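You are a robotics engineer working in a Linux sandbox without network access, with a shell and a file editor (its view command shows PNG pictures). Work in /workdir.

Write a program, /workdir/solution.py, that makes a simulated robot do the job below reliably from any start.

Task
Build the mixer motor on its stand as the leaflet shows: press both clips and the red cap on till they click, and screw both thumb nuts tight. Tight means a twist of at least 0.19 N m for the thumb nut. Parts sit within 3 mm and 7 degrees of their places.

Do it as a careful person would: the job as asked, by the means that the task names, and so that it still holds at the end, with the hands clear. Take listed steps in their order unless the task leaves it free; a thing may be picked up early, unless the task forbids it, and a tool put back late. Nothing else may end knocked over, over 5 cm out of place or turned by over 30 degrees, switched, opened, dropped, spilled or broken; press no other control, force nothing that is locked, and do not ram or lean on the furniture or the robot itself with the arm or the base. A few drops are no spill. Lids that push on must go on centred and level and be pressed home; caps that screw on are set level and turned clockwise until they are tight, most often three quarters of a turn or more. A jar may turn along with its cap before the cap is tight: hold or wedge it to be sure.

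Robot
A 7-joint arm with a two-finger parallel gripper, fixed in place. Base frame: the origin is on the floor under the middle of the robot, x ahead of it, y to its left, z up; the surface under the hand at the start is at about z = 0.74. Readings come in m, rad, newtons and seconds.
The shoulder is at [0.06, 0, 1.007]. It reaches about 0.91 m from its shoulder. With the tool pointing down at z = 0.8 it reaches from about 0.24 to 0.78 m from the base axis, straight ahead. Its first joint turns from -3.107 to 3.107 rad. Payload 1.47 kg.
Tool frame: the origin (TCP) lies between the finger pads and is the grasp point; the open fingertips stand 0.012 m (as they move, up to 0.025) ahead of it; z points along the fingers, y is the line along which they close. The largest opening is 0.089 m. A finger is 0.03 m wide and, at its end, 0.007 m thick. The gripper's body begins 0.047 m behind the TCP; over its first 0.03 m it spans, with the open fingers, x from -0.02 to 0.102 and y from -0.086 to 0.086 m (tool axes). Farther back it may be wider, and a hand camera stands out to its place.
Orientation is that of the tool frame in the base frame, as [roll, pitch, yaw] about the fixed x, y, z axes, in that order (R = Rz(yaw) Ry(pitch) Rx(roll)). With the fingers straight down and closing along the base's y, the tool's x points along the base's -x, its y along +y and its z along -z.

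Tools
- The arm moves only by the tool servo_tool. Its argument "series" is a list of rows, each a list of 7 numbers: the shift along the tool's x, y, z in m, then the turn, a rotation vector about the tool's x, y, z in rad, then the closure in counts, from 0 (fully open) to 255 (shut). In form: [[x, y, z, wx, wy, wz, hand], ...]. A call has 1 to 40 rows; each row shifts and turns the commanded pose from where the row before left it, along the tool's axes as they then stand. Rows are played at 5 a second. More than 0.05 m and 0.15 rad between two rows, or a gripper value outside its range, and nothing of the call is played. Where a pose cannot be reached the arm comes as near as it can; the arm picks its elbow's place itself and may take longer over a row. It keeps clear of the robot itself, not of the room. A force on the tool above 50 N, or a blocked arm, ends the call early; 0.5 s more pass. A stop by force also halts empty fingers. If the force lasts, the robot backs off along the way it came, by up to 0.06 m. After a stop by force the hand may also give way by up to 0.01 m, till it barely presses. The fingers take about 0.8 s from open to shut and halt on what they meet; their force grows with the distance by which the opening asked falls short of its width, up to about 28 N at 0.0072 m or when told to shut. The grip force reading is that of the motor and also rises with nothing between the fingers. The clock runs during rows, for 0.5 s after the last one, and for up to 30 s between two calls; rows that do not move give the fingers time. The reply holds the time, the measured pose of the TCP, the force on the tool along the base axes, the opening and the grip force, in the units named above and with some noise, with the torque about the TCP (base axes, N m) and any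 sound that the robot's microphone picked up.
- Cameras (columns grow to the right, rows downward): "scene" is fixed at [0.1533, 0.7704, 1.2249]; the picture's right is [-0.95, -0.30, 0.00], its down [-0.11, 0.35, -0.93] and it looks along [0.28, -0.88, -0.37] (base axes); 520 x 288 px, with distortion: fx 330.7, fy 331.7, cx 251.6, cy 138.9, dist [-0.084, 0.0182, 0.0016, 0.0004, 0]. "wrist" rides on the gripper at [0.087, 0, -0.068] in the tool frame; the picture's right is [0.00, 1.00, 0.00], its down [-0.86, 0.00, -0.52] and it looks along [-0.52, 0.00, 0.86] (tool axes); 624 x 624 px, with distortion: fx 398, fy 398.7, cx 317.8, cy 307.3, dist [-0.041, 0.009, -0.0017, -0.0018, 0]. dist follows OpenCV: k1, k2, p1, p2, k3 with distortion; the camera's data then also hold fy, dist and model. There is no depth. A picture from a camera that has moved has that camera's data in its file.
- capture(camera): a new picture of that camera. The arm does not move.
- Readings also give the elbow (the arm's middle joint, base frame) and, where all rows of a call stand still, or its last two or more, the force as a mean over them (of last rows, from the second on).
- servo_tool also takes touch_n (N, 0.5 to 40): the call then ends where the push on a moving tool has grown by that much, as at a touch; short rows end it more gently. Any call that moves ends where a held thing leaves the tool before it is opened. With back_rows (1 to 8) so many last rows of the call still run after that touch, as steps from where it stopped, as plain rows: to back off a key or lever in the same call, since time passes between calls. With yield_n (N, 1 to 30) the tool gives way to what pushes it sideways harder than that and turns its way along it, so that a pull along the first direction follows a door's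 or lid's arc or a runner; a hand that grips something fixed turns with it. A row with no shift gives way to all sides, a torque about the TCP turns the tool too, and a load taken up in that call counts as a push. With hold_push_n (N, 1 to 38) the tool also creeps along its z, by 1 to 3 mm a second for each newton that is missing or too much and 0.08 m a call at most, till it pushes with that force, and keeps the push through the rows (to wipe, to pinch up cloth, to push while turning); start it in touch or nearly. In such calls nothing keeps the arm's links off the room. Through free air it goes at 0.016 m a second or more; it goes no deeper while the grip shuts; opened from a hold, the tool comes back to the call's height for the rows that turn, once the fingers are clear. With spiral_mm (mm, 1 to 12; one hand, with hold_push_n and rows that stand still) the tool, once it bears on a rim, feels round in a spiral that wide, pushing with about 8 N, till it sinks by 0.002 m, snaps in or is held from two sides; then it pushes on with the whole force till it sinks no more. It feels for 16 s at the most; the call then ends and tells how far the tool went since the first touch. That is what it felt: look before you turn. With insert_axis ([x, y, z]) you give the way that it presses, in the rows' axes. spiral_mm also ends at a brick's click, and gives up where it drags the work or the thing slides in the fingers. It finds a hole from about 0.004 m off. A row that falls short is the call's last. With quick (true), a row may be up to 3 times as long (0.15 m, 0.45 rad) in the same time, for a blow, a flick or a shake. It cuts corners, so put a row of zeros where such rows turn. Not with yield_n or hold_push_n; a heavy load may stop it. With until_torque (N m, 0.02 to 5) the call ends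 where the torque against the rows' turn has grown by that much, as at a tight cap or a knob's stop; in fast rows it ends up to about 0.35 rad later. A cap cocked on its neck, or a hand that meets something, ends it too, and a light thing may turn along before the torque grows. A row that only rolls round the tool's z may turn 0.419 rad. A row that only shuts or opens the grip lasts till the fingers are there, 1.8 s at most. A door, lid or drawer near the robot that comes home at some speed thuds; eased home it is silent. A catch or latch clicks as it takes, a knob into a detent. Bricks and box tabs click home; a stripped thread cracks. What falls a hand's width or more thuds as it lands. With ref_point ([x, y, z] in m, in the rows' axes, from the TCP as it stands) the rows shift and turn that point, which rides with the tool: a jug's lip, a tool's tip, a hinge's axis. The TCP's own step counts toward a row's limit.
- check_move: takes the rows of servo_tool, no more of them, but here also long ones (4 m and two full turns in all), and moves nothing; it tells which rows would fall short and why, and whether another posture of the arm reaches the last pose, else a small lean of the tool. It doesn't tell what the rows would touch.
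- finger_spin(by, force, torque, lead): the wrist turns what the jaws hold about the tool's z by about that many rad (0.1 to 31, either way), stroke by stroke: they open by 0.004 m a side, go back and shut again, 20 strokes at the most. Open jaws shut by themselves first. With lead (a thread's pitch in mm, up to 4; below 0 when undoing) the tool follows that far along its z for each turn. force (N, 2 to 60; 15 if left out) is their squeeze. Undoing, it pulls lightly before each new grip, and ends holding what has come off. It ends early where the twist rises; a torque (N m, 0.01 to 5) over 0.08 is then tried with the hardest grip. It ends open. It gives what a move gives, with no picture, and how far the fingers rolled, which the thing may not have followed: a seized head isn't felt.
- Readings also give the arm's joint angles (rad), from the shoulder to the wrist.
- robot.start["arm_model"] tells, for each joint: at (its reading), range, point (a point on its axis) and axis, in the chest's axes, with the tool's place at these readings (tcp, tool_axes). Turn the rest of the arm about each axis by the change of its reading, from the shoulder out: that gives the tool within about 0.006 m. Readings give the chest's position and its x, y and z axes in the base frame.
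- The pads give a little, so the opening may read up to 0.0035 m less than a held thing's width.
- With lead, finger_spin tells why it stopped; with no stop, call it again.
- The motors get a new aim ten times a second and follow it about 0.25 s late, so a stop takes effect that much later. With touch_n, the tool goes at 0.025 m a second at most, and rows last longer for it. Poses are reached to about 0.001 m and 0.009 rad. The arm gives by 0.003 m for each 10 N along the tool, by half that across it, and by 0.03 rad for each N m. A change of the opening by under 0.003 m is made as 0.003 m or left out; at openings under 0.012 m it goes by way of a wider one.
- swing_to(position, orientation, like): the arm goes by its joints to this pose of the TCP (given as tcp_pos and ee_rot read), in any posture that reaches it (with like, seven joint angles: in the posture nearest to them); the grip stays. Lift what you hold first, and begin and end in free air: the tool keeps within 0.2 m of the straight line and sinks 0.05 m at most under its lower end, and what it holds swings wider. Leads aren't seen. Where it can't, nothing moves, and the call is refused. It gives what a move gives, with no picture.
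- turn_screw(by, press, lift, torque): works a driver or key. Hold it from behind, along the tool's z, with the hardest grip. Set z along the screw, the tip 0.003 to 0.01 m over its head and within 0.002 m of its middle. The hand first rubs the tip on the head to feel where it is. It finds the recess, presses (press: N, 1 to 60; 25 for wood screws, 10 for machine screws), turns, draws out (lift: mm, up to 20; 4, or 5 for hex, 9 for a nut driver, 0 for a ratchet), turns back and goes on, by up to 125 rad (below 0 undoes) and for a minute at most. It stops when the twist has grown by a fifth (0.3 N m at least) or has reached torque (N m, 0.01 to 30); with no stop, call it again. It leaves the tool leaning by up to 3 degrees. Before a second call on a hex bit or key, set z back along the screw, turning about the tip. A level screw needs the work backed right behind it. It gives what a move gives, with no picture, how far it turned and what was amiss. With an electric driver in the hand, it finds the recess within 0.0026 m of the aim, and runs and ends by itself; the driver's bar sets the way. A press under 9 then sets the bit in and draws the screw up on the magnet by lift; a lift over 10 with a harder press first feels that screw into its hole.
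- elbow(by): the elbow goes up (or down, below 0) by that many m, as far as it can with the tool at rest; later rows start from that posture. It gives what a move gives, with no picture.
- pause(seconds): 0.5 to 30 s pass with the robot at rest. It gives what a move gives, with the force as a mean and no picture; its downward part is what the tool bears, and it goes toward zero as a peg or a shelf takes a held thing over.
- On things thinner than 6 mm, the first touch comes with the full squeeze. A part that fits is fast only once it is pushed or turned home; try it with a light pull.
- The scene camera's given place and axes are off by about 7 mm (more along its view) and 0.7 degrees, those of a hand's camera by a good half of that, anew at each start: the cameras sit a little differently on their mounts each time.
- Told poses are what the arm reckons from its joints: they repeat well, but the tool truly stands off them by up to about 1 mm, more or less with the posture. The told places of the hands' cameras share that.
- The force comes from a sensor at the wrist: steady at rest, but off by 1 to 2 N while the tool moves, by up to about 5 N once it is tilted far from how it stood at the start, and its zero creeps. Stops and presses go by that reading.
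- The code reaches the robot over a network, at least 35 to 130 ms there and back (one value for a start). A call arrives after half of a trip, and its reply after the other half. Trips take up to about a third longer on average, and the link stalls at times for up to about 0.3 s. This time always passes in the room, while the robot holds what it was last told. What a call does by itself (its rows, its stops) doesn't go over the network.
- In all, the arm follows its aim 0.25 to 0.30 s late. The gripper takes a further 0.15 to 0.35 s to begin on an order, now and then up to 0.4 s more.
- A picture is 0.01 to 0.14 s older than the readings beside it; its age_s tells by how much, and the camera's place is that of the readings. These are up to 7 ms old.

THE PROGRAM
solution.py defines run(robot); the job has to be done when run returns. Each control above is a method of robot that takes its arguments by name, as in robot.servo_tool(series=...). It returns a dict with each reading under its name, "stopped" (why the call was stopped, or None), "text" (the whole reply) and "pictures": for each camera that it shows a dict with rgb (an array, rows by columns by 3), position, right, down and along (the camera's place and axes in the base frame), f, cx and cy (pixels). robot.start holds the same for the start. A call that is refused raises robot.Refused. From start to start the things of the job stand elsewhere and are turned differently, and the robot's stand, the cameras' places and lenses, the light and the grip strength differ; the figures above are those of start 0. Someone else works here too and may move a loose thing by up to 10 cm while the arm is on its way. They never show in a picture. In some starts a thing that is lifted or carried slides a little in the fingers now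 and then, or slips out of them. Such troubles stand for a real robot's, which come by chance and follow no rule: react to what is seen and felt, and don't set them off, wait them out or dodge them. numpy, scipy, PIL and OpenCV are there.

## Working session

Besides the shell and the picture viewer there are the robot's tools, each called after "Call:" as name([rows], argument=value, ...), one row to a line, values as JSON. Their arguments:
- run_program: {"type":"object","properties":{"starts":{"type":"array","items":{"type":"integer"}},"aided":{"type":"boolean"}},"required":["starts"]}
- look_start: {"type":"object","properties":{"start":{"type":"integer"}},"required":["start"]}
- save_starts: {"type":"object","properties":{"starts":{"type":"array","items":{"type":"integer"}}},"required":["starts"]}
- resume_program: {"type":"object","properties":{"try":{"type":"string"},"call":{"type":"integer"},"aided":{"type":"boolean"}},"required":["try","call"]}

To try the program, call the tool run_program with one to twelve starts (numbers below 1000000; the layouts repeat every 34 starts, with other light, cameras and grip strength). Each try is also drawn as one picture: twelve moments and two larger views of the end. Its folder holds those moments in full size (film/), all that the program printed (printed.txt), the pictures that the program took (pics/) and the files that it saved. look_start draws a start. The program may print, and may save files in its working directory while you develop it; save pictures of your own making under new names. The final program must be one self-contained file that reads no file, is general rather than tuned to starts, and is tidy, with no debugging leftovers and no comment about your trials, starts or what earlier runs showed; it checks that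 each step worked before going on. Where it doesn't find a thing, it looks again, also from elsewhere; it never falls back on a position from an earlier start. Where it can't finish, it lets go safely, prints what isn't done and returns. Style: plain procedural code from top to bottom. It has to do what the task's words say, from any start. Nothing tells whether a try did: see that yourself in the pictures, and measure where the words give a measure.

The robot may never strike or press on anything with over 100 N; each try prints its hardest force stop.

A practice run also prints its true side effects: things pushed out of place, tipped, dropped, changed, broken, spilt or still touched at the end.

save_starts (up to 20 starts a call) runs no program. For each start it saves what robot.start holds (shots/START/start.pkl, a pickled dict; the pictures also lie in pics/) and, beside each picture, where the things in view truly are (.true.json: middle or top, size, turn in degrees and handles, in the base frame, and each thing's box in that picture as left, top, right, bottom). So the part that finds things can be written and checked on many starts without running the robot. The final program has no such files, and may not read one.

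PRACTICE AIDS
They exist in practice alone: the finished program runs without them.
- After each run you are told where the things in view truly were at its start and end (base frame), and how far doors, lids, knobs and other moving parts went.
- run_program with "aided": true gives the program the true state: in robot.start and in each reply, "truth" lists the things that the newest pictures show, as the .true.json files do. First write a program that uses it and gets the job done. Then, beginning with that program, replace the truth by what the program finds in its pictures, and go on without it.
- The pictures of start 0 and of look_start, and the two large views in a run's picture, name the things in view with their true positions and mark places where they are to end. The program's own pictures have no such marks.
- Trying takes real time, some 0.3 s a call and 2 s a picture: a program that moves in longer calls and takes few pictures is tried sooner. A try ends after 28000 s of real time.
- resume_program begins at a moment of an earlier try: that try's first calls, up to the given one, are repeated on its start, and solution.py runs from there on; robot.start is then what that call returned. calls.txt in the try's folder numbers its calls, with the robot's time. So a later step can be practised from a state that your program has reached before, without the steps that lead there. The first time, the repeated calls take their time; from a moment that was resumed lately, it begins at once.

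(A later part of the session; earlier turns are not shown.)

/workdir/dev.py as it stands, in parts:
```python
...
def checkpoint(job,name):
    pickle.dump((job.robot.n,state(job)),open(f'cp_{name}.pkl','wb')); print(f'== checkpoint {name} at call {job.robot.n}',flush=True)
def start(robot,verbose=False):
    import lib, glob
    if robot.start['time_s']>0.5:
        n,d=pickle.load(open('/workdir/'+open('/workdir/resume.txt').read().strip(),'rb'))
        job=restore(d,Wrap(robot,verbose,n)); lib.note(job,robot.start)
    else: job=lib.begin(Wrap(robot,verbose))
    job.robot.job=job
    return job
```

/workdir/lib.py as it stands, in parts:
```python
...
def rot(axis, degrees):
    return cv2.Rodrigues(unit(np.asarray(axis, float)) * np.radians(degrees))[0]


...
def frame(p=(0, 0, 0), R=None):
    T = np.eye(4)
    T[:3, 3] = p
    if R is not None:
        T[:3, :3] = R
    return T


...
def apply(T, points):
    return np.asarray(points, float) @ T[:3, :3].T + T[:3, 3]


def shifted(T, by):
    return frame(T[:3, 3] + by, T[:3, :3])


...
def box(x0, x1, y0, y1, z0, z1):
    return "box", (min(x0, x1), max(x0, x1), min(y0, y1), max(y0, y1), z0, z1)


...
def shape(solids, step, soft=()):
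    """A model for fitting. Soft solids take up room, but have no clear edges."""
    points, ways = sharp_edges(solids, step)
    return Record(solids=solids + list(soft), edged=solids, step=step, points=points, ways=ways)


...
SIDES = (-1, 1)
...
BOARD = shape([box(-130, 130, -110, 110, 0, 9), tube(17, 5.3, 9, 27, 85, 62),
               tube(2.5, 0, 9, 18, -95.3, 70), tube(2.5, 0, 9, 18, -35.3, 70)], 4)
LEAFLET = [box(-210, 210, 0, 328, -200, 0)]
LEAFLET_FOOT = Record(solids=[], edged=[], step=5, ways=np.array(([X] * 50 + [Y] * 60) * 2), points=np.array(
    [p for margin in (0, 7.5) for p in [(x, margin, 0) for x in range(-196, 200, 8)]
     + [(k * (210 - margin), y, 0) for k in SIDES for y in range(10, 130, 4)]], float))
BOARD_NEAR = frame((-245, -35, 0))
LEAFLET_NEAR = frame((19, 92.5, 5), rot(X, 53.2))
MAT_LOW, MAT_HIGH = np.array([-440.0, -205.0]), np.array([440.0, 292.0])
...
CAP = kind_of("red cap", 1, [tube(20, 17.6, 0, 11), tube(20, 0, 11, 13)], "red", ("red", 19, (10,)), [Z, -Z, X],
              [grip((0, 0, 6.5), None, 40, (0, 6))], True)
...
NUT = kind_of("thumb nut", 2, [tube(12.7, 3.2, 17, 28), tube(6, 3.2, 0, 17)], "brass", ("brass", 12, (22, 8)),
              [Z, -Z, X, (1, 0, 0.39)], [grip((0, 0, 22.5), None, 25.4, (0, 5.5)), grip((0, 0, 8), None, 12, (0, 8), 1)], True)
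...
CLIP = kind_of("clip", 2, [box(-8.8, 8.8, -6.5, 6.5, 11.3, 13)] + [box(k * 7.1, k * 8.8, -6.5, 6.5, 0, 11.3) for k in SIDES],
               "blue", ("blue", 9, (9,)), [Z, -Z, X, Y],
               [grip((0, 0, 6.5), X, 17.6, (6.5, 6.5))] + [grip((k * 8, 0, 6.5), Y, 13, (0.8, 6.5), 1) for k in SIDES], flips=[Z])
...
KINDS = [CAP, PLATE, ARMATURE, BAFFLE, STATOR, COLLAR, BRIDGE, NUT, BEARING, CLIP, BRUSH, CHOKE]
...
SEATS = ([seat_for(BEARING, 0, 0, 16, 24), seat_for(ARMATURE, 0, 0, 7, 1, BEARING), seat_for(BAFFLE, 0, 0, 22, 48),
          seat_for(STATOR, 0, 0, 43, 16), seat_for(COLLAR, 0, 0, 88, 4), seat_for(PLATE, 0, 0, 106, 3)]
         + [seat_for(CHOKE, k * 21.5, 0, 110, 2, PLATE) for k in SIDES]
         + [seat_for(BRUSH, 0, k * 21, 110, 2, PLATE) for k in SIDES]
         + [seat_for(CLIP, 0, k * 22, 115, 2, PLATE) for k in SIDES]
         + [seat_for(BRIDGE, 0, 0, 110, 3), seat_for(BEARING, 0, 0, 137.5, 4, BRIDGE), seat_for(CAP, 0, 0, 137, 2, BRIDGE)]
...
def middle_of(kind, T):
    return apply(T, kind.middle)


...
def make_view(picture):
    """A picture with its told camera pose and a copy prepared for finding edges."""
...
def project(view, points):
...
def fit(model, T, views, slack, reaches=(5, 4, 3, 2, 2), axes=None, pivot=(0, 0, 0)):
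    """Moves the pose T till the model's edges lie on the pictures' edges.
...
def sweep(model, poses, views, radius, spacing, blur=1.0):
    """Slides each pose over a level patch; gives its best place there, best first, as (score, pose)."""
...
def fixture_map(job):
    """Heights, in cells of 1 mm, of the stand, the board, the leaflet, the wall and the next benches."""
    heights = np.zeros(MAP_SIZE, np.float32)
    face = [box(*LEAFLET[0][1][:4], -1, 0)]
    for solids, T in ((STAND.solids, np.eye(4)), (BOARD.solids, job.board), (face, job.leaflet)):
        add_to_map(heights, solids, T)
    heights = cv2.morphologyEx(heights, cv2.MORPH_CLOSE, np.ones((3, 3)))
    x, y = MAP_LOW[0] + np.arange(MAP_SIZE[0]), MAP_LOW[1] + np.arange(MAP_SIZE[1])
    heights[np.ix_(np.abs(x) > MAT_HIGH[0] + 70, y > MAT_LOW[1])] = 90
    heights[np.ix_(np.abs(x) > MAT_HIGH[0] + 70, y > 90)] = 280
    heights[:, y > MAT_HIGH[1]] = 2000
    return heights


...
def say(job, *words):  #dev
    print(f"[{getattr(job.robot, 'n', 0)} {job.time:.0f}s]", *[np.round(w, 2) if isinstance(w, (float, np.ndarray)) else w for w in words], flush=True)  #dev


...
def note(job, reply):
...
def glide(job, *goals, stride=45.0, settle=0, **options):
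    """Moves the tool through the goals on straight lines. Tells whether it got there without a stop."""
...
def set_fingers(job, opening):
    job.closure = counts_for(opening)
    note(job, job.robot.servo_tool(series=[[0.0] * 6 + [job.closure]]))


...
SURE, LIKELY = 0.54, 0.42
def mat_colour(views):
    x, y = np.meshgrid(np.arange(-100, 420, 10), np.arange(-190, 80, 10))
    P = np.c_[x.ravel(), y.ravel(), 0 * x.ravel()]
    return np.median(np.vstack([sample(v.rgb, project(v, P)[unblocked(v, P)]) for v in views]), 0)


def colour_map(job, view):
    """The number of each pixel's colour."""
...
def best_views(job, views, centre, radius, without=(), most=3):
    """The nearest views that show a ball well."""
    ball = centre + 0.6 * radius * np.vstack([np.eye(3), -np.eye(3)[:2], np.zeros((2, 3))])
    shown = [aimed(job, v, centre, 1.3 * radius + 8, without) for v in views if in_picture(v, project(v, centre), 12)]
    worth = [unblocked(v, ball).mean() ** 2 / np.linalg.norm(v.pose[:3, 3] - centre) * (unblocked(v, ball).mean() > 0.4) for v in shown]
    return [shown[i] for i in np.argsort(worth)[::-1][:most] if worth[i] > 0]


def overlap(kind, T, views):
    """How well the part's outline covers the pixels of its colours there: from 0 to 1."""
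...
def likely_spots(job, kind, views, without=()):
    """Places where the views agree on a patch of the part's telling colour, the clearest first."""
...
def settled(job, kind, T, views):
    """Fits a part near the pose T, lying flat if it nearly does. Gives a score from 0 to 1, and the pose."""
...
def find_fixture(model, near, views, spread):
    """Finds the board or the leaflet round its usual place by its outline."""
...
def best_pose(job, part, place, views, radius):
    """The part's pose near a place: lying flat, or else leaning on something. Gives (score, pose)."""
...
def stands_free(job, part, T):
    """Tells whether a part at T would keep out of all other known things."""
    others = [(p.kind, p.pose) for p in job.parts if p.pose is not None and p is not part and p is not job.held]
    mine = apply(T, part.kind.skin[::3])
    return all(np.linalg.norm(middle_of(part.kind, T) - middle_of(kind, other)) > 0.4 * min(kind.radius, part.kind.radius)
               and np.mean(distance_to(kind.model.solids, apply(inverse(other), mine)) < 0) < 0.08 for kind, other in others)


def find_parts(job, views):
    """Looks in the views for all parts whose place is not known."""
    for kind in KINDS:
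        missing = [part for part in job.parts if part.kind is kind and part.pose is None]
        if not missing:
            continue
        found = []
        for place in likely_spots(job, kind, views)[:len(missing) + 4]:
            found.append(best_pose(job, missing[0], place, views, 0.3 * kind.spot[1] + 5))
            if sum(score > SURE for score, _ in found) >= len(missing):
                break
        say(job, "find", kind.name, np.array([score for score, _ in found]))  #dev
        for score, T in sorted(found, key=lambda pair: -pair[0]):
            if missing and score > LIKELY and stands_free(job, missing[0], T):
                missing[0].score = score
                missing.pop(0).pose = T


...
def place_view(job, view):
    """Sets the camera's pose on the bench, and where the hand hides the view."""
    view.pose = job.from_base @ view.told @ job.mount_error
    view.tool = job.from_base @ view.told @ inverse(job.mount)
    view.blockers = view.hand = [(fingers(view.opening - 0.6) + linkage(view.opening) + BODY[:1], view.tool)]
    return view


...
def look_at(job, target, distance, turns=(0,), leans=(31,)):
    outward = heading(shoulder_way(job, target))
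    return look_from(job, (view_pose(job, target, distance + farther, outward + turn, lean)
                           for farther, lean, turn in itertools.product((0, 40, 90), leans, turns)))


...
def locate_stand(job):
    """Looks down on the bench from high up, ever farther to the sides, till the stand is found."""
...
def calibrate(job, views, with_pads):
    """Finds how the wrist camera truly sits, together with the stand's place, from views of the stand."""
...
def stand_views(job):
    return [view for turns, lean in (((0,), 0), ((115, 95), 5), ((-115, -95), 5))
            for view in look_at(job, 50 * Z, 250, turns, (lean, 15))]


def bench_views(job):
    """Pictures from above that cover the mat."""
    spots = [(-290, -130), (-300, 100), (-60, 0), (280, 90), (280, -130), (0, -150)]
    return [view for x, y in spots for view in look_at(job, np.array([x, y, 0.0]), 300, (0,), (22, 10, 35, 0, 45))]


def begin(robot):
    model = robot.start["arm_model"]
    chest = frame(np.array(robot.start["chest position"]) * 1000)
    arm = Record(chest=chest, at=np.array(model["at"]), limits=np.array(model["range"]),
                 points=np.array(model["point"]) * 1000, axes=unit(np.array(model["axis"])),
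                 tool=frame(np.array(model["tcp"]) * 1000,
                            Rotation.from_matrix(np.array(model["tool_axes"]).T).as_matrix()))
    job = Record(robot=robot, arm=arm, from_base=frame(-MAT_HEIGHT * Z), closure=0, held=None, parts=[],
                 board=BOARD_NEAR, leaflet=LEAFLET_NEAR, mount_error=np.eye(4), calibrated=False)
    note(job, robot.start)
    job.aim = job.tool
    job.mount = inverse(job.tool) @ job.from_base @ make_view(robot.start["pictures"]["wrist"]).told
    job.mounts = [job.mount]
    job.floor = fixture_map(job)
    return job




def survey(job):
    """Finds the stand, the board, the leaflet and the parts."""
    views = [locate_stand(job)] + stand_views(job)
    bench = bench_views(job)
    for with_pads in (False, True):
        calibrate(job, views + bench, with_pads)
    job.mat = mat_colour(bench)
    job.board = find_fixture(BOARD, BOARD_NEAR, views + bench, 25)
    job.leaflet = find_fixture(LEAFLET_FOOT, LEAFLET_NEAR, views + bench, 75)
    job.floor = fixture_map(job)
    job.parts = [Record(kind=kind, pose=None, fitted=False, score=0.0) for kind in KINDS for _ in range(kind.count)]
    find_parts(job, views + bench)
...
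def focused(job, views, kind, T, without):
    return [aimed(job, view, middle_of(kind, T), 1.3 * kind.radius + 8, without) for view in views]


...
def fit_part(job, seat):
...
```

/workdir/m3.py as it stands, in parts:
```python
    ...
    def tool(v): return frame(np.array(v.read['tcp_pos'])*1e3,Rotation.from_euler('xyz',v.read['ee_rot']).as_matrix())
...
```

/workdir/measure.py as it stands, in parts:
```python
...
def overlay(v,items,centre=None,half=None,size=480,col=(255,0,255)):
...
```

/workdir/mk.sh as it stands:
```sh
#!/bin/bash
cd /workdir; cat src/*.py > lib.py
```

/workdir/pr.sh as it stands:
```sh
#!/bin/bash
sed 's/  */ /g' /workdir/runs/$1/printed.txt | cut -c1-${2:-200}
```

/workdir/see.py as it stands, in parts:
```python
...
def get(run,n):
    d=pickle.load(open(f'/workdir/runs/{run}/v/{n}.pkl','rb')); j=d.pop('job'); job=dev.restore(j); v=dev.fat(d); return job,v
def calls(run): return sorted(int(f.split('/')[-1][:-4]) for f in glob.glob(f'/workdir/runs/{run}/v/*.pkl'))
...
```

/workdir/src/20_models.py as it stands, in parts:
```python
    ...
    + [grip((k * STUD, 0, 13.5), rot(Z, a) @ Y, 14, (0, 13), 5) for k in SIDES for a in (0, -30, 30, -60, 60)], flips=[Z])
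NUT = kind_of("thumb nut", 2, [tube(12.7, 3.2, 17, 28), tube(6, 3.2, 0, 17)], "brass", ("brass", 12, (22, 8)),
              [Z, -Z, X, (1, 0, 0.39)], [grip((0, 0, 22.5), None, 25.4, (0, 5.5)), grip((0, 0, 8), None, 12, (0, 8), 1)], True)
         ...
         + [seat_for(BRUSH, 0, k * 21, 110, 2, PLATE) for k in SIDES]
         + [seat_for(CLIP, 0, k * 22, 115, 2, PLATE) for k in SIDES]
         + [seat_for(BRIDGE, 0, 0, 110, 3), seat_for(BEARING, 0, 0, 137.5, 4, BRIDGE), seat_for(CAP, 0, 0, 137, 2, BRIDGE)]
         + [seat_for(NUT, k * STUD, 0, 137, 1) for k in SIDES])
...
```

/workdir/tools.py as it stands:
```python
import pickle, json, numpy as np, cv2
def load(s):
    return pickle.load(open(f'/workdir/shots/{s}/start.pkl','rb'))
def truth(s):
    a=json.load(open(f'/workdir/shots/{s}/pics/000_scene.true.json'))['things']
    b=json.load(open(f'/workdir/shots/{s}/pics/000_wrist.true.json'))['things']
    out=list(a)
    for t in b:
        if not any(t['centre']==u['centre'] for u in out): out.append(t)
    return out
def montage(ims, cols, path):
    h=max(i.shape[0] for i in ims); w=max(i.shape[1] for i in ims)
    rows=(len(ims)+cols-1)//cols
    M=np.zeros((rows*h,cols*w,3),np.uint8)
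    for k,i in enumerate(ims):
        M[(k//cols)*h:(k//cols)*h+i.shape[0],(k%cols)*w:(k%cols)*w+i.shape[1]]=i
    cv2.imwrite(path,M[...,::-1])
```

Call:
run_program(starts=[4])

```text
start 4: the program ran to its end; ended at 100 s after 41 calls; force stops 0; side effects: none; picture: runs/014_start4/film.png
truly, at the start (base frame, m): motor bearing middle [0.525, 0.2, 0.75], turned -38.0 degrees; motor bearing middle [0.459, 0.158, 0.744], turned 134.0 degrees; mixer armature middle [0.149, 0.395, 0.81], turned 168.0 degrees; air baffle middle [0.392, 0.205, 0.755], turned 86.0 degrees; wound stator middle [0.55, 0.117, 0.767], turned -118.0 degrees; insulating collar middle [0.632, -0.004, 0.749], turned 163.0 degrees; brush plate middle [0.747, 0.058, 0.746], turned 151.0 degrees; motor brush middle [0.591, 0.196, 0.748], turned -54.0 degrees; copper choke middle [0.235, 0.291, 0.749], turned -119.0 degrees; bearing bridge middle [0.847, 0.181, 0.757], turned -151.0 degrees; brush clip middle [0.311, 0.325, 0.755], turned 118.0 degrees; thumb nut middle [0.432, 0.354, 0.763], turned -97.0 degrees; brush clip middle [0.496, 0.361, 0.746], turned -137.0 degrees; thumb nut middle [0.446, 0.607, 0.754], turned 116.0 degrees; bearing cap middle [0.33, 0.456, 0.756], turned 28.0 degrees; motor parts board middle [0.318, 0.417, 0.753], turned -45.0 degrees
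truly, at the end (base frame, m): motor bearing middle [0.525, 0.2, 0.75], turned -38.0 degrees; motor bearing middle [0.459, 0.158, 0.744], turned 134.0 degrees; mixer armature middle [0.149, 0.395, 0.81], turned 168.0 degrees; air baffle middle [0.392, 0.205, 0.755], turned 86.0 degrees; wound stator middle [0.55, 0.117, 0.767], turned -118.0 degrees; insulating collar middle [0.632, -0.004, 0.749], turned 163.0 degrees; brush plate middle [0.747, 0.058, 0.746], turned 151.0 degrees; motor brush middle [0.591, 0.196, 0.748], turned -54.0 degrees; copper choke middle [0.235, 0.291, 0.749], turned -119.0 degrees; bearing bridge middle [0.847, 0.181, 0.757], turned -151.0 degrees; brush clip middle [0.311, 0.325, 0.755], turned 118.0 degrees; thumb nut middle [0.432, 0.354, 0.763], turned -97.0 degrees; brush clip middle [0.496, 0.361, 0.746], turned -137.0 degrees; bearing cap middle [0.33, 0.456, 0.756], turned 28.0 degrees; motor leaflet middle [0.664, 0.389, 0.873], turned -45.0 degrees; motor parts board middle [0.318, 0.417, 0.753], turned -45.0 degrees
                                                                                                                                                                                                                                                                                                                                                                                                                                                                                                                                                                                                                                                                                                                                                                                                                                                                                                                                                                                                                                                                                                                                                                                                                                                                                                                                                                            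                                                                                                                                                                                                                                                                                                                                                                                                                                                                                                                                                                                                                                                                                                                                                                                                                                                                                                                                                                                                                                                                                                                                                                                                                      .
```

```bash
cd /workdir && ./pr.sh 014_start4
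```

```text
[-12. 61. 242.] [ 0.538 0.379 0.07 1.511 -0.063 1.241 -1.737] [-0.3, -0.1, 0.0] [0.01, -0.05, -0.01] True
[-43. 88. 235.] [ 0.585 0.468 0.091 1.4 -0.079 1.267 -1.679] [-0.1, 0.3, -0.5] [-0.05, -0.02, -0.01] True
[-76. 114. 227.] [ 0.637 0.56 0.106 1.281 -0.096 1.297 -1.614] [0.0, 0.0, -0.1] [0.0, 0.0, -0.01] True
[-111. 134. 217.] [ 0.686 0.649 0.122 1.168 -0.099 1.325 -1.559] [0.1, 0.2, -0.2] [-0.03, 0.0, 0.0] True
[-148. 152. 205.] [ 0.745 0.74 0.129 1.049 -0.113 1.353 -1.501] [-0.1, -0.1, -0.1] [0.02, -0.02, -0.01] True
[-186. 165. 193.] [ 0.805 0.826 0.136 0.942 -0.124 1.374 -1.442] [-0.2, -0.1, 0.0] [0.02, -0.03, -0.01] False
88 0 stud top at tool z -69.5 False
88 20 stud top at tool z -83.3 True
88 30 stud top at tool z -83.0 True
88 45 stud top at tool z -83.2 True
110 0 stud top at tool z -82.6 True
116 0 stud top at tool z -82.3 True
60 0 stud top at tool z -82.7 True
60 15 stud top at tool z -82.0 True
60 25 stud top at tool z -82.2 True
45 0 stud top at tool z -81.9 True
 .
```

```bash
cd /workdir && export OMP_NUM_THREADS=1 && cat > t15.py <<'EOF'
from see import *
job,_=get('012_start4',180)
ims=[]
F=shape([box(-210,210,0,328,-1,0)],6)
for r,n in (('011_start4',3),('011_start4',13),('012_start4',180),('011_start4',17)):
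    _,v=get(r,n); place_view(job,v); v.blockers=[]
    ims.append(overlay(v,[(F,job.leaflet)],np.array([312,312.]),312,480))
montage(ims,2,'tmp/see.png')
EOF
python t15.py; python - <<'EOF'
from tools import *
print([t for t in truth(0) if 'leaf' in t['name']])
EOF
```

```text
[]
```

View /workdir/tmp/see.png

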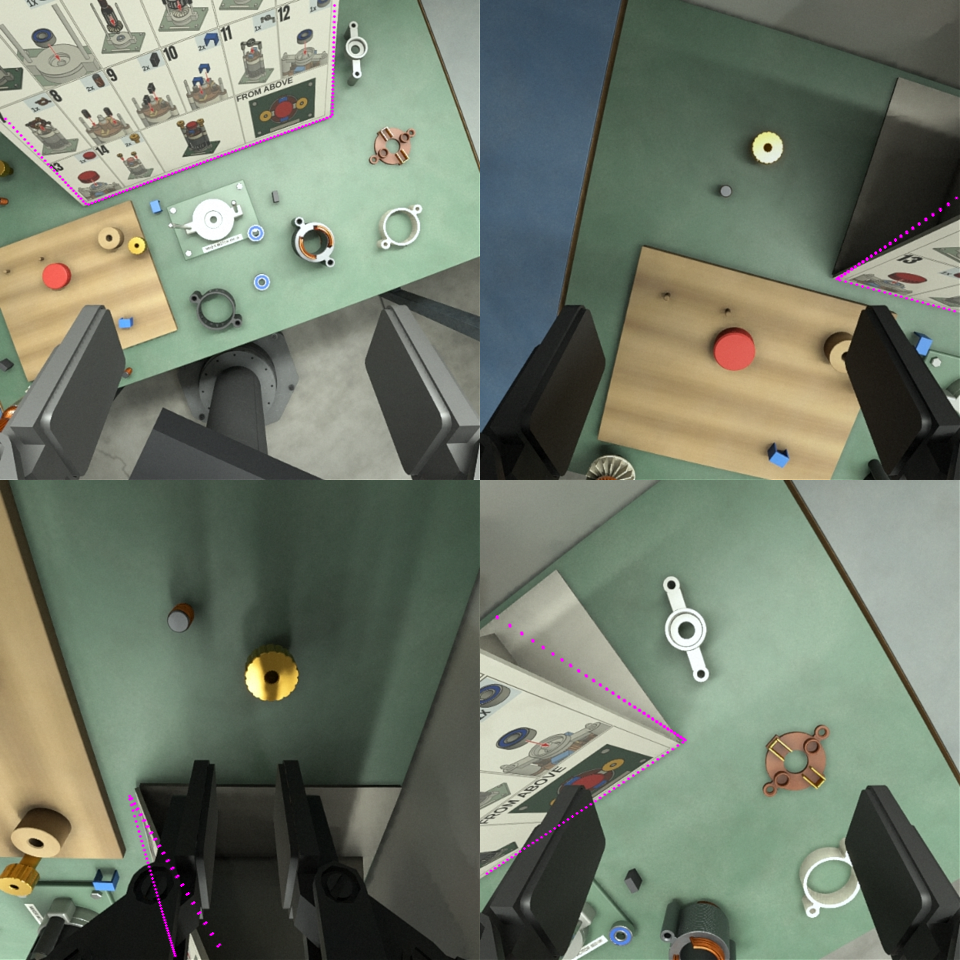

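```bash
cd /workdir && export OMP_NUM_THREADS=1 && cat > t15.py <<'EOF'
from see import *; import data
job,_=get('011_start4',25)
V=[place_view(job,get('011_start4',n)[1]) for n in calls('011_start4')]
V=[v for v in V[:10]]
pts=[(x,0,0) for x in range(-206,210,8)]; n=len(pts)
pts+=[(k*210,y,0) for k in SIDES for y in range(10,270,3)]
M=Record(solids=[],edged=[],step=5,points=np.array(pts,float),ways=np.array([X]*n+[Y]*(len(pts)-n)))
res=[]
for a in np.arange(55,82,1.):
    s,T=sweep(M,[frame((20,93,4),rot(X,a))],V,6,1)[0]; res.append((round(s,2),a,T))
print([r[:2] for r in res])
T=max(res,key=lambda r:r[0])[2]; T,m=fit(M,T,V,(3,3,3,2,0,1)); print(T.round(2),m,np.degrees(np.arctan2(T[2,1],T[1,1])))
F=shape([box(-210,210,0,278,-1,0)],6)
ims=[]
S=make_view(load(4)['pictures']['scene']); S.pose=job.from_base@S.told
for v in (V[0],V[7]): v.blockers=[]; ims.append(overlay(v,[(F,T),(shape([box(-210,210,0,193,0,3)],6),frame((20,93,0)))],np.array([312,312.]),312,480))
ims.append(overlay(S,[(F,T),(shape([box(-210,210,0,193,0,3)],6),frame((20,93,0)))],None,None,480))
montage(ims,3,'tmp/see.png')
EOF
python t15.py
```

```text
[(np.float64(0.46), np.float64(55.0)), (np.float64(0.48), np.float64(56.0)), (np.float64(0.49), np.float64(57.0)), (np.float64(0.53), np.float64(58.0)), (np.float64(0.6), np.float64(59.0)), (np.float64(0.67), np.float64(60.0)), (np.float64(0.69), np.float64(61.0)), (np.float64(0.63), np.float64(62.0)), (np.float64(0.56), np.float64(63.0)), (np.float64(0.52), np.float64(64.0)), (np.float64(0.49), np.float64(65.0)), (np.float64(0.46), np.float64(66.0)), (np.float64(0.44), np.float64(67.0)), (np.float64(0.43), np.float64(68.0)), (np.float64(0.41), np.float64(69.0)), (np.float64(0.4), np.float64(70.0)), (np.float64(0.41), np.float64(71.0)), (np.float64(0.39), np.float64(72.0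)), (np.float64(0.4), np.float64(73.0)), (np.float64(0.4), np.float64(74.0)), (np.float64(0.4), np.float64(75.0)), (np.float64(0.39), np.float64(76.0)), (np.float64(0.4), np.float64(77.0)), (np.float64(0.4), np.float64(78.0)), (np.float64(0.4), np.float64(79.0)), (np.float64(0.36), np.float64(80.0)), (np.float64(0.37), np.float64(81.0))]
[[ 1.    0.   -0.   19.76]
 [-0.    0.5  -0.87 92.38]
 [ 0.    0.87  0.5   6.29]
 [ 0.    0.    0.    1.  ]] 0.8688126947844457 59.97547324655478
```

View /workdir/tmp/see.png

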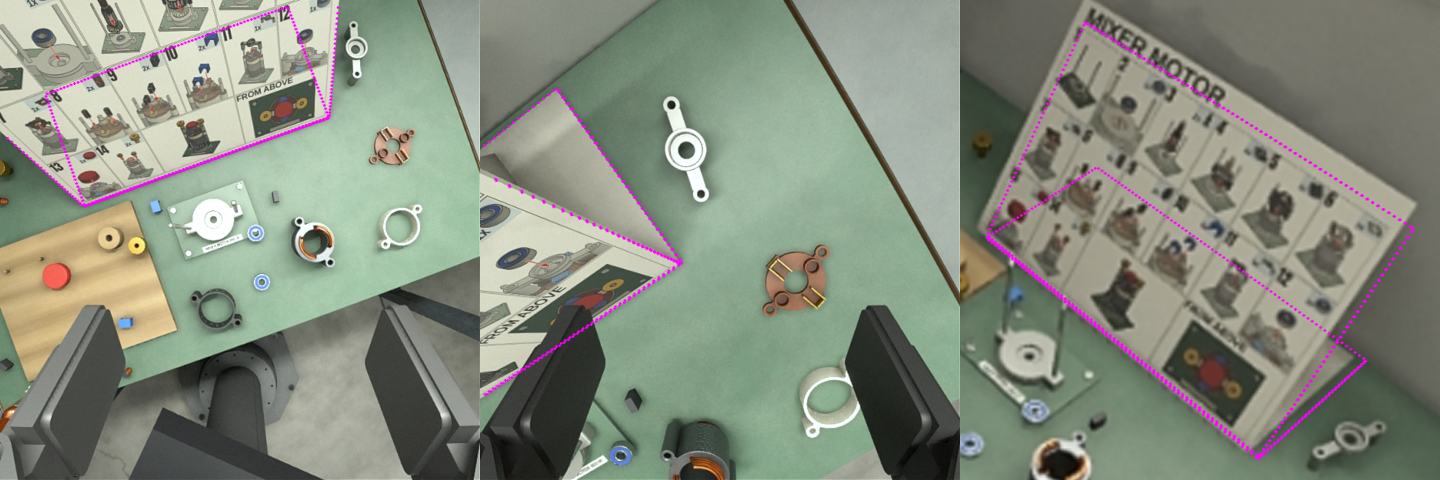

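```bash
cd /workdir
python - <<'EOF'
p='/workdir/src/20_models.py'; s=open(p).read()
s=s.replace("LEAFLET = [box(-210, 210, 0, 328, -200, 0)]","LEAFLET = [box(-210, 210, 0, 300, -200, 0)]")
s=s.replace("frame((19, 92.5, 5), rot(X, 53.2))","frame((20, 92.4, 6.3), rot(X, 60))")
s=s.replace("for y in range(10, 130, 4)]","for y in range(10, 250, 8)]")
open(p,'w').write(s)
p='/workdir/src/40_arm.py'; s=open(p).read()
s=s.replace("face = [box(*LEAFLET[0][1][:4], -1, 0)]","face = [box(-210, 210, -5, 300, -1, 0), box(-210, 210, 299, 300, -65, 0)]")
open(p,'w').write(s)
EOF
./mk.sh; echo runs/012_start4/cp_14.pkl > resume.txt
cat > solution.py <<'EOF'
import sys; sys.path.insert(0,'/workdir')
from lib import *
import dev, traceback
np.set_printoptions(suppress=True,linewidth=200)
def hook(job,part,move):
    if part.kind in (CLIP,CAP) and move.goal.seat:
        for f in (6,10,14,18,22,26):
            glide(job,shifted(job.aim,-8*Z),touch_n=f)
            r=job.reply
            say(job,'push',f,(job.tool@job.in_hand)[:3,3],r['contact_force'],job.opening)
            if r.get('heard'): break
    if part.kind is NUT and move.goal.seat:
        dev.checkpoint(job,'nut')
        for k in range(2):
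            r=note(job,job.robot.finger_spin(by=31,torque=0.3,lead=1.0)); job.aim=job.tool
            say(job,'spin',(job.tool@job.in_hand)[:3,3],r['text'])
            if r['stopped']: break
def run(robot):
    job=dev.start(robot); job.robot.hook=hook
    job.leaflet=frame((20,95.5,6.3),rot(Z,-0.8)@rot(X,60)); job.floor=fixture_map(job)
    try:
        if not job.parts: survey(job)
        for i,seat in enumerate(SEATS[:16]):
            if i<sum(p.fitted for p in job.parts): continue
            dev.checkpoint(job,i)
            fit_part(job,seat)
        dev.checkpoint(job,i+1)
    except Exception: traceback.print_exc(file=sys.stdout)
    print(' '*3000+'.')
EOF
```

```text
(no output)
```

Call:
resume_program(try="012_start4", call=339)

```text
start 4: the program ran to its end; ended at 452 s after 25 calls; force stops 0; side effects: none; picture: runs/015_start4/film.png
truly, at the start (base frame, m): motor bearing middle [0.525, 0.2, 0.75], turned -38.0 degrees; motor bearing middle [0.459, 0.158, 0.744], turned 134.0 degrees; mixer armature middle [0.149, 0.395, 0.81], turned 168.0 degrees; air baffle middle [0.392, 0.205, 0.755], turned 86.0 degrees; wound stator middle [0.55, 0.117, 0.767], turned -118.0 degrees; insulating collar middle [0.632, -0.004, 0.749], turned 163.0 degrees; brush plate middle [0.747, 0.058, 0.746], turned 151.0 degrees; motor brush middle [0.591, 0.196, 0.748], turned -54.0 degrees; copper choke middle [0.235, 0.291, 0.749], turned -119.0 degrees; bearing bridge middle [0.847, 0.181, 0.757], turned -151.0 degrees; brush clip middle [0.311, 0.325, 0.755], turned 118.0 degrees; thumb nut middle [0.432, 0.354, 0.763], turned -97.0 degrees; brush clip middle [0.496, 0.361, 0.746], turned -137.0 degrees; thumb nut middle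 [0.446, 0.607, 0.754], turned 116.0 degrees; bearing cap middle [0.33, 0.456, 0.756], turned 28.0 degrees; motor parts board middle [0.318, 0.417, 0.753], turned -45.0 degrees
truly, at the end (base frame, m): mixer armature middle [0.516, 0.269, 0.817], turned 140.0 degrees; air baffle middle [0.516, 0.268, 0.777], turned 135.0 degrees; wound stator middle [0.517, 0.268, 0.81], turned -45.0 degrees; insulating collar middle [0.516, 0.269, 0.837], turned 135.0 degrees; brush plate middle [0.517, 0.269, 0.852], turned 135.0 degrees; bearing bridge middle [0.517, 0.269, 0.867], turned 135.0 degrees; thumb nut middle [0.432, 0.354, 0.763], turned -97.0 degrees; brush clip middle [0.502, 0.254, 0.863], turned 134.0 degrees; thumb nut middle [0.446, 0.607, 0.754], turned 116.0 degrees; bearing cap middle [0.517, 0.269, 0.885], turned 28.0 degrees; motor parts board middle [0.318, 0.417, 0.753], turned -45.0 degrees; motor leaflet middle [0.664, 0.392, 0.873], turned -46.0 degrees
                                                                                                                                                                                                                                                                                                                                                                                                                                                                                                                                                                                                                                                                                                                                                                                                                                                                                                                                                                                                                                                                                                                                                                                                                                                                                                                                                                                                                                                                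                                                                                                                                                                                                                                                                                                                                                                                                                                                                                                                                                                                                                                                                                                                                                                                                                                                                                                                                                                                                                                                                                                                                  .
```

```bash
cd /workdir && ./pr.sh 015_start4 900
```

```text
== checkpoint 14 at call 339
[339 425s] plan red cap 1.45 w 40 lean 0.0 0.0 lift 0.0 seat
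[342 429s] refit red cap 0.85 [0.93 1.5 ] [-263.64 1.35 15.14] 1.5
[344 430s] refit red cap 0.75 [0.43 0. ] [-263.44 1.02 15.78] 0.0
[346 433s] down -0.34 False 0.66
[347 435s] grip 40.0 40 27.9 [-0.2 -0.7 -0.3]
[353 440s] hold 0.67 0.95 [-0.28 0.02 0.51] [-0.06 -0.66 -0. ] 40.0
[353 440s] host 0.66 [ 0.18 -0.42 0.87] -0.0
[355 443s] set lift 0 short 1.59 True [ 0. -0.7 1.5] [ 0.39 -0.23 139.46]
 [356] servo_tool {'heard': 'snap'}
[356 444s] push 6 [ 0.48 -0.08 138.46] [-0.6, -1.2, -0.9] 40.0
[361 448s] host 0.52 [0.49 0.4 0.36] -0.0
[361 448s] inspect red cap 0.66 0.93 [0.23 0.18 1.17] [1.19 1.46]
== checkpoint 15 at call 361
[361 448s] plan thumb nut 1.1 w 25.4 lean 0.0 0.0 lift 0.0 seat
[364 452s] refit thumb nut 0.33 [0.44 0. ] [-119.71 0.83 23.66] 0.0
Traceback (most recent call last):
 File "solution.py", line 26, in run
 fit_part(job,seat)
 ~~~~~~~~^^^^^^^^^^
 File "/workdir/lib.py", line 1526, in fit_part
 pick = approach(job, part, move)
 File "/workdir/lib.py", line 1421, in approach
 give_up(f"the {kind.name} is no longer where it was")
 ~~~~~~~^^^^^^^^^^^^^^^^^^^^^^^^^^^^^^^^^^^^^^^^^^^^^^
 File "/workdir/lib.py", line 657, in give_up
 raise RuntimeError(why)
RuntimeError: the thumb nut is no longer where it was
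 .
```

```bash
cd /workdir && export OMP_NUM_THREADS=1 && cat > t17.py <<'EOF'
from see import *; import sys
PAL=np.array([(0,120,0),(255,255,255),(150,90,60),(255,120,0),(255,230,0),(255,0,0),(0,80,255),(0,0,0)],np.uint8)
ims=[]
run=sys.argv[1]
for a in sys.argv[2:]:
    if '_start' in a: run=a; continue
    n,what=a.split(':'); job,v=get(run,int(n))
    pose=lambda p: v.tool@job.in_hand if p is job.held else p.pose
    p=min([p for p in job.parts if what in p.kind.name and p.pose is not None],key=lambda p: np.linalg.norm(middle_of(p.kind,pose(p))-apply(v.tool,(0,0,40))))
    k=p.kind; T=pose(p); c=middle_of(k,T); w=focused(job,[v],k,T,[p]); h=1.5*k.radius*398/np.linalg.norm(c-v.pose[:3,3])
    T2,m=fit(k.model,T,w,(2,2,1,2,2,2),(4,3,2,2)); print(a,'match',round(m,2),'overlap',round(overlap(k,T2,w),2),job.mat)
    ims.append(overlay(w[0],[(k.model,T2)],project(v,c),h,300)); w[0].rgb=PAL[colour_map(job,v)]; ims.append(overlay(w[0],[(k.model,T2)],project(v,c),h,300))
montage(ims,4,'tmp/see.png')
EOF
python t17.py 015_start4 364:nut 012_start4 215:brush 222:brush 284:clip 297:clip 339:bearing
```

```text
364:nut match 0.68 overlap 0.16 [151. 179. 154.]
215:brush match 0.68 overlap 0.0 [151. 179. 154.]
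222:brush match 0.68 overlap 0.0 [151. 179. 154.]
284:clip match 0.54 overlap 0.08 [151. 179. 154.]
297:clip match 0.74 overlap 0.52 [151. 179. 154.]
339:bearing match 0.83 overlap 0.0 [151. 179. 154.]
```

View /workdir/tmp/see.png

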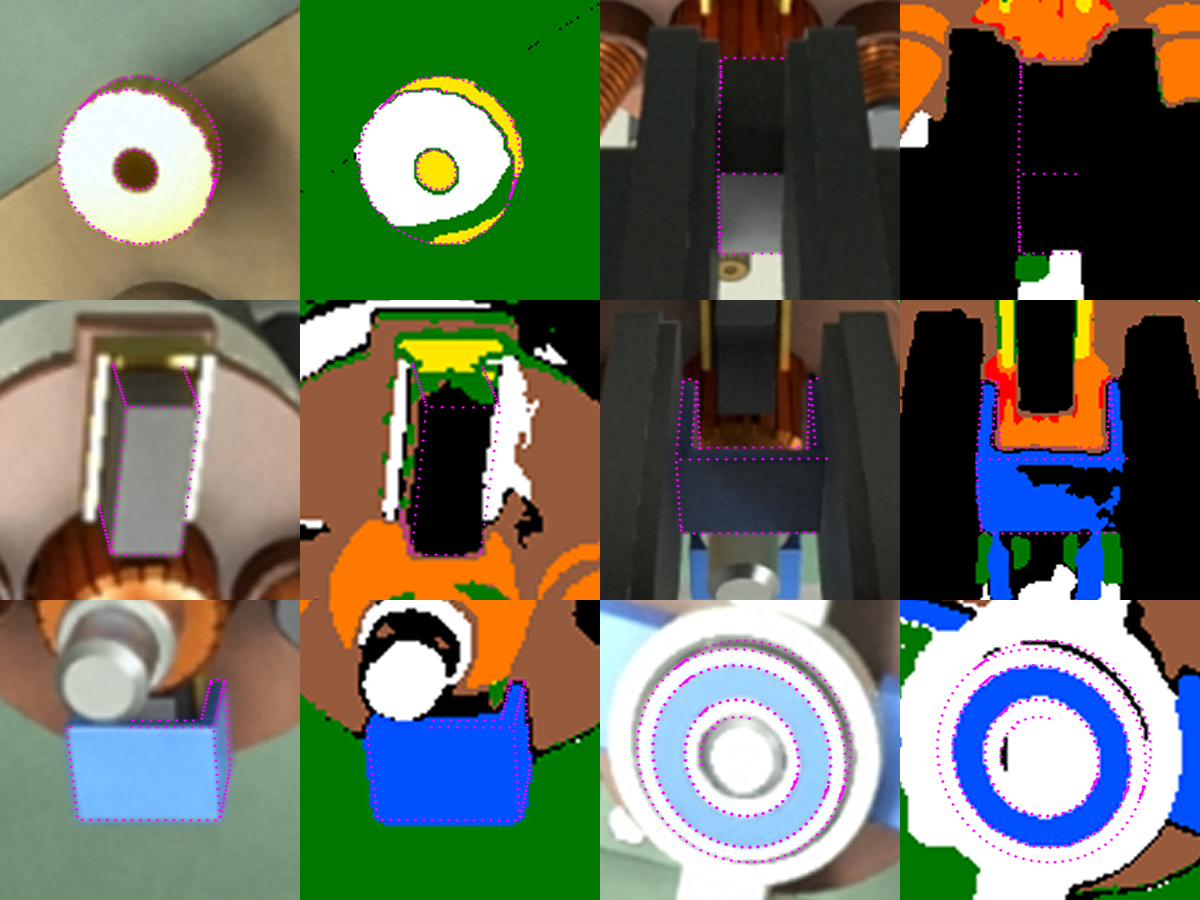

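```bash
cd /workdir && sed -i 's/tube(6, 3.2, 0, 17)\], "brass",/tube(6, 3.2, 0, 17)], "brass light",/; s/seat_for(CAP, 0, 0, 137,/seat_for(CAP, 0, 0, 138.5,/; s/seat_for(CLIP, 0, k \* 22, 115,/seat_for(CLIP, 0, k * 22, 116,/' src/20_models.py && ./mk.sh; echo runs/015_start4/cp_15.pkl > resume.txt
```

```text
(no output)
```

Call:
resume_program(try="015_start4", call=361)

```text
start 4: the program ran to its end; ended at 458 s after 10 calls; force stops 0; side effects: none; picture: runs/016_start4/film.png
truly, at the start (base frame, m): motor bearing middle [0.525, 0.2, 0.75], turned -38.0 degrees; motor bearing middle [0.459, 0.158, 0.744], turned 134.0 degrees; mixer armature middle [0.149, 0.395, 0.81], turned 168.0 degrees; air baffle middle [0.392, 0.205, 0.755], turned 86.0 degrees; wound stator middle [0.55, 0.117, 0.767], turned -118.0 degrees; insulating collar middle [0.632, -0.004, 0.749], turned 163.0 degrees; brush plate middle [0.747, 0.058, 0.746], turned 151.0 degrees; motor brush middle [0.591, 0.196, 0.748], turned -54.0 degrees; copper choke middle [0.235, 0.291, 0.749], turned -119.0 degrees; bearing bridge middle [0.847, 0.181, 0.757], turned -151.0 degrees; brush clip middle [0.311, 0.325, 0.755], turned 118.0 degrees; thumb nut middle [0.432, 0.354, 0.763], turned -97.0 degrees; brush clip middle [0.496, 0.361, 0.746], turned -137.0 degrees; thumb nut middle [0.446, 0.607, 0.754], turned 116.0 degrees; bearing cap middle [0.33, 0.456, 0.756], turned 28.0 degrees; motor parts board middle [0.318, 0.417, 0.753], turned -45.0 degrees
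truly, at the end (base frame, m): mixer armature middle [0.516, 0.269, 0.817], turned 140.0 degrees; air baffle middle [0.516, 0.268, 0.777], turned 135.0 degrees; wound stator middle [0.517, 0.268, 0.81], turned -45.0 degrees; insulating collar middle [0.516, 0.269, 0.837], turned 135.0 degrees; brush plate middle [0.517, 0.269, 0.852], turned 135.0 degrees; bearing bridge middle [0.516, 0.269, 0.867], turned 135.0 degrees; thumb nut middle [0.426, 0.366, 0.76], turned -62.0 degrees; brush clip middle [0.502, 0.254, 0.863], turned 134.0 degrees; bearing cap middle [0.516, 0.269, 0.885], turned 28.0 degrees; motor parts board middle [0.318, 0.417, 0.753], turned -45.0 degrees; motor leaflet middle [0.664, 0.392, 0.873], turned -46.0 degrees
                                                                                                                                                                                                                                                                                                                                                                                                                                                                                                                                                                                                                                                                                                                                                                                                                                                                                                                                                                                                                                                                                                                                                                                                                                                                                                                                                                                                                                                                                                                                                                                                                                                                                                                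                                                                                                                                                                                                                                                                                                                                                                                                                                                                                                                                                                                                                                                                                                                                                                                                                                                                                  .
```

```bash
cd /workdir && ./pr.sh 016_start4 1200
```

```text
== checkpoint 15 at call 361
[361 447s] plan thumb nut 1.1 w 25.4 lean 0.0 0.0 lift 0.0 seat
[364 451s] refit thumb nut 0.72 [0.43 0. ] [-119.67 0.98 23.66] 0.0
[366 452s] refit thumb nut 0.74 [0.53 0. ] [-119.67 0.89 23.89] 0.0
[368 455s] down -0.44 False 13.78
[369 456s] grip 25.5 25.4 28.2 [ 0. -0.8 -0.7]
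 [371] servo_tool {'stopped in row 1': 'the held thing left the tool; the commanded pose is now the measured one'}
Traceback (most recent call last):
 File "solution.py", line 26, in run
 fit_part(job,seat)
 ~~~~~~~~^^^^^^^^^^
 File "/workdir/lib.py", line 1529, in fit_part
 put(job, part, move)
 ~~~^^^^^^^^^^^^^^^^^
 File "/workdir/lib.py", line 1491, in put
 views = side_views(job, hover) if goal.seat else []
 ~~~~~~~~~~^^^^^^^^^^^^
 File "/workdir/lib.py", line 1401, in side_views
 return look_from(job, (hover @ frame(offset) for offset in
 File "/workdir/lib.py", line 1050, in look_from
 travel(job, T)
 ~~~~~~^^^^^^^^
 File "/workdir/lib.py", line 753, in travel
 return move_to(job, goal)
 File "/workdir/lib.py", line 743, in move_to
 give_up(job.reply["stopped"])
 ~~~~~~~^^^^^^^^^^^^^^^^^^^^^^
 File "/workdir/lib.py", line 657, in give_up
 raise RuntimeError(why)
RuntimeError: stopped in row 1: the held thing left the tool; the commanded pose is now the measured one
 .
```

```bash
cd /workdir && export OMP_NUM_THREADS=1
python - <<'EOF'
p='/workdir/src/45_find.py'; s=open(p).read()
a=s.index('def find_parts')
s=s[:a]+'''def find_parts(job, views, least):
    """Looks in the views for all parts whose place is not known. Gives the places that fell short of the least score."""
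    doubtful = []
    for kind in KINDS:
        missing = [part for part in job.parts if part.kind is kind and part.pose is None]
        found = []
        for place in likely_spots(job, kind, views)[:len(missing) + 4] if missing else ():
            found.append(best_pose(job, missing[0], place, views, 0.3 * kind.spot[1] + 5))
            if sum(score > SURE for score, _ in found) >= len(missing):
                break
        if missing: say(job, "find", kind.name, np.array([score for score, _ in found]), [middle_of(kind, T).round().tolist() for s, T in found if s > 0.4])  #dev
        for score, T in sorted(found, key=lambda pair: -pair[0])[:len(missing) + 1]:
            if missing and score > 0.25 and stands_free(job, missing[0], T):
                if score > least:
                    missing.pop(0).pose = T
                else:
                    doubtful.append(middle_of(kind, T))
    return doubtful


def forget_moved(job, views):
    """Forgets the place of each loose part that the views should show there, but don't."""
    for part in job.parts:
        if part.pose is not None and not part.fitted and part is not job.held:
            shown = best_views(job, views, middle_of(part.kind, part.pose), part.kind.radius, [part])
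            if shown and settled(job, part.kind, sweep(part.kind.model, [part.pose], shown, 2, 1)[0][1], shown)[0] < LIKELY:
                say(job, "forget", part.kind.name)  #dev
                part.pose = None


'''
open(p,'w').write(s)

p='/workdir/src/50_look.py'; s=open(p).read()
a=s.index('def survey')
s=s[:a]+'''def views_round(job, place, distance):
    """Two pictures of a place from different sides."""
    return [view for turns in ((25, 0, 60), (-70, -40, 100)) for view in look_at(job, place, distance, turns, (15, 25, 0, 40))]


def all_found(job):
    return all(part.pose is not None for part in job.parts)


def find_all(job, views, least):
    """Finds the parts that the views show clearly, then takes a closer look at what is in doubt."""
    doubtful = find_parts(job, views, SURE)
    if doubtful:
        for place in doubtful[:6]:
            views += views_round(job, place, 190)
        find_parts(job, views, least)


def find_fixtures(job, views):
    job.board = find_fixture(BOARD, job.board, views, 25)
    job.leaflet = find_fixture(LEAFLET_FOOT, job.leaflet, views, 75)
    job.floor = fixture_map(job)


def search(job, kind):
    """Looks for lost parts: where one was lost, then all over the bench, then closer and from other sides."""
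    set_fingers(job, 90)
    near = [view for place in job.lost_at for view in views_round(job, place, 260)]
    job.lost_at = []
    if near:
        forget_moved(job, near)
        find_all(job, near, SURE)
    if all_found(job) or not near and not missing(job, kind):
        return
    views = bench_views(job)
    find_fixtures(job, views)
    forget_moved(job, views)
    find_all(job, views, SURE - 0.06)
    for turns, spots in (((70, 40, 0), itertools.product((-340, -170, 0, 170, 340), (-130, 30))),
                         ((-70, -40, 0), [(-320, 200), (-230, 220), (-250, -50), (-80, 30), (80, 30), (250, -50), (270, 220), (350, 200)])):
        if missing(job, kind):
            views += [view for x, y in spots for view in look_at(job, np.array([x, y, 0.0]), 230, turns, (15, 30, 0, 45))]
            find_all(job, views, LIKELY)


def missing(job, kind):
    """Tells whether no loose part of a kind has a known place."""
    return not any(p.kind is kind and not p.fitted and p.pose is not None for p in job.parts)


def survey(job):
    """Finds the stand, the board, the leaflet and the parts."""
    views = [locate_stand(job)] + stand_views(job)
    bench = bench_views(job)
    views += bench
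    for with_pads in (False, True):
        calibrate(job, views, with_pads)
    job.mat = mat_colour(bench)
    find_fixtures(job, views)
    job.parts = [Record(kind=kind, pose=None, fitted=False, doubts=0) for kind in KINDS for _ in range(kind.count)]
    find_all(job, views, SURE - 0.06)
'''
s=s.replace("held=None, parts=[],","held=None, parts=[], lost_at=[],")
open(p,'w').write(s)
EOF
cat > solution.py <<'EOF'
import sys; sys.path.insert(0,'/workdir')
from lib import *
import dev, traceback
np.set_printoptions(suppress=True,linewidth=200)
def hook(job,part,move):
    if part.kind is NUT and move.goal.seat:
        dev.checkpoint(job,'nut')
        for k in range(3):
            r=note(job,job.robot.finger_spin(by=31,torque=0.3,lead=1.0)); job.aim=job.tool
            say(job,'spin',(job.tool@job.in_hand)[:3,3],r['text'])
            if r['stopped']: break
def run(robot):
    job=dev.start(robot); job.robot.hook=hook
    job.aim=job.tool
    p=min([p for p in job.parts if p.kind is NUT],key=lambda p:np.linalg.norm(p.pose[:2,3])); job.lost_at=[p.pose[:3,3]]; p.pose=None
    try:
        search(job,NUT)
        for i,seat in enumerate(SEATS[:16]):
            if i<sum(p.fitted for p in job.parts): continue
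            dev.checkpoint(job,i)
            fit_part(job,seat)
        dev.checkpoint(job,i+1)
    except Exception: traceback.print_exc(file=sys.stdout)
    print(' '*3000+'.')
EOF
sed -i 's/job=restore(d,Wrap(robot,verbose,n)); lib.note(job,robot.start)/n=int((open("\/workdir\/resume.txt").read().split()+[n])[1]); job=restore(d,Wrap(robot,verbose,n)); lib.note(job,robot.start)/; s/open(.\/workdir\/resume.txt.).read().strip()/open("\/workdir\/resume.txt").read().split()[0]/' dev.py; ./mk.sh; echo runs/016_start4/cp_15.pkl 371 > resume.txt
```

```text
(no output)
```

Call:
resume_program(try="016_start4", call=371)

```text
start 4: the program ran to its end; ended at 665 s after 28 calls; force stops 0; side effects: none; picture: runs/017_start4/film.png
truly, at the start (base frame, m): motor bearing middle [0.525, 0.2, 0.75], turned -38.0 degrees; motor bearing middle [0.459, 0.158, 0.744], turned 134.0 degrees; mixer armature middle [0.149, 0.395, 0.81], turned 168.0 degrees; air baffle middle [0.392, 0.205, 0.755], turned 86.0 degrees; wound stator middle [0.55, 0.117, 0.767], turned -118.0 degrees; insulating collar middle [0.632, -0.004, 0.749], turned 163.0 degrees; brush plate middle [0.747, 0.058, 0.746], turned 151.0 degrees; motor brush middle [0.591, 0.196, 0.748], turned -54.0 degrees; copper choke middle [0.235, 0.291, 0.749], turned -119.0 degrees; bearing bridge middle [0.847, 0.181, 0.757], turned -151.0 degrees; brush clip middle [0.311, 0.325, 0.755], turned 118.0 degrees; thumb nut middle [0.432, 0.354, 0.763], turned -97.0 degrees; brush clip middle [0.496, 0.361, 0.746], turned -137.0 degrees; thumb nut middle [0.446, 0.607, 0.754], turned 116.0 degrees; bearing cap middle [0.33, 0.456, 0.756], turned 28.0 degrees; motor parts board middle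 [0.318, 0.417, 0.753], turned -45.0 degrees
truly, at the end (base frame, m): air baffle middle [0.516, 0.268, 0.777], turned 135.0 degrees; wound stator middle [0.517, 0.268, 0.81], turned -45.0 degrees; insulating collar middle [0.516, 0.269, 0.837], turned 135.0 degrees; brush plate middle [0.517, 0.269, 0.852], turned 135.0 degrees; motor brush middle [0.502, 0.254, 0.859], turned 135.0 degrees; copper choke middle [0.501, 0.283, 0.86], turned -129.0 degrees; motor brush middle [0.531, 0.283, 0.859], turned -46.0 degrees; bearing bridge middle [0.516, 0.269, 0.867], turned 135.0 degrees; brush clip middle [0.531, 0.283, 0.863], turned 135.0 degrees; thumb nut middle [0.489, 0.296, 0.892], turned -102.0 degrees; brush clip middle [0.502, 0.254, 0.863], turned 134.0 degrees; bearing cap middle [0.516, 0.269, 0.885], turned 31.0 degrees; motor leaflet middle [0.664, 0.392, 0.873], turned -46.0 degrees; motor parts board middle [0.318, 0.417, 0.753], turned -45.0 degrees
                                                                                                                                                                                                                                                                                                                                                                                                                                                                                                                                                                                                                                                                                                                                                                                                                                                                                                                                                                                                                                                                                                                                                                                                                                                                                                                                                                                                                                                                    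                                                                                                                                                                                                                                                                                                                                                                                                                                                                                                                                                                                                                                                                                                                                                                                                                                                                                                                                                                                                                                                                                                                              .
```

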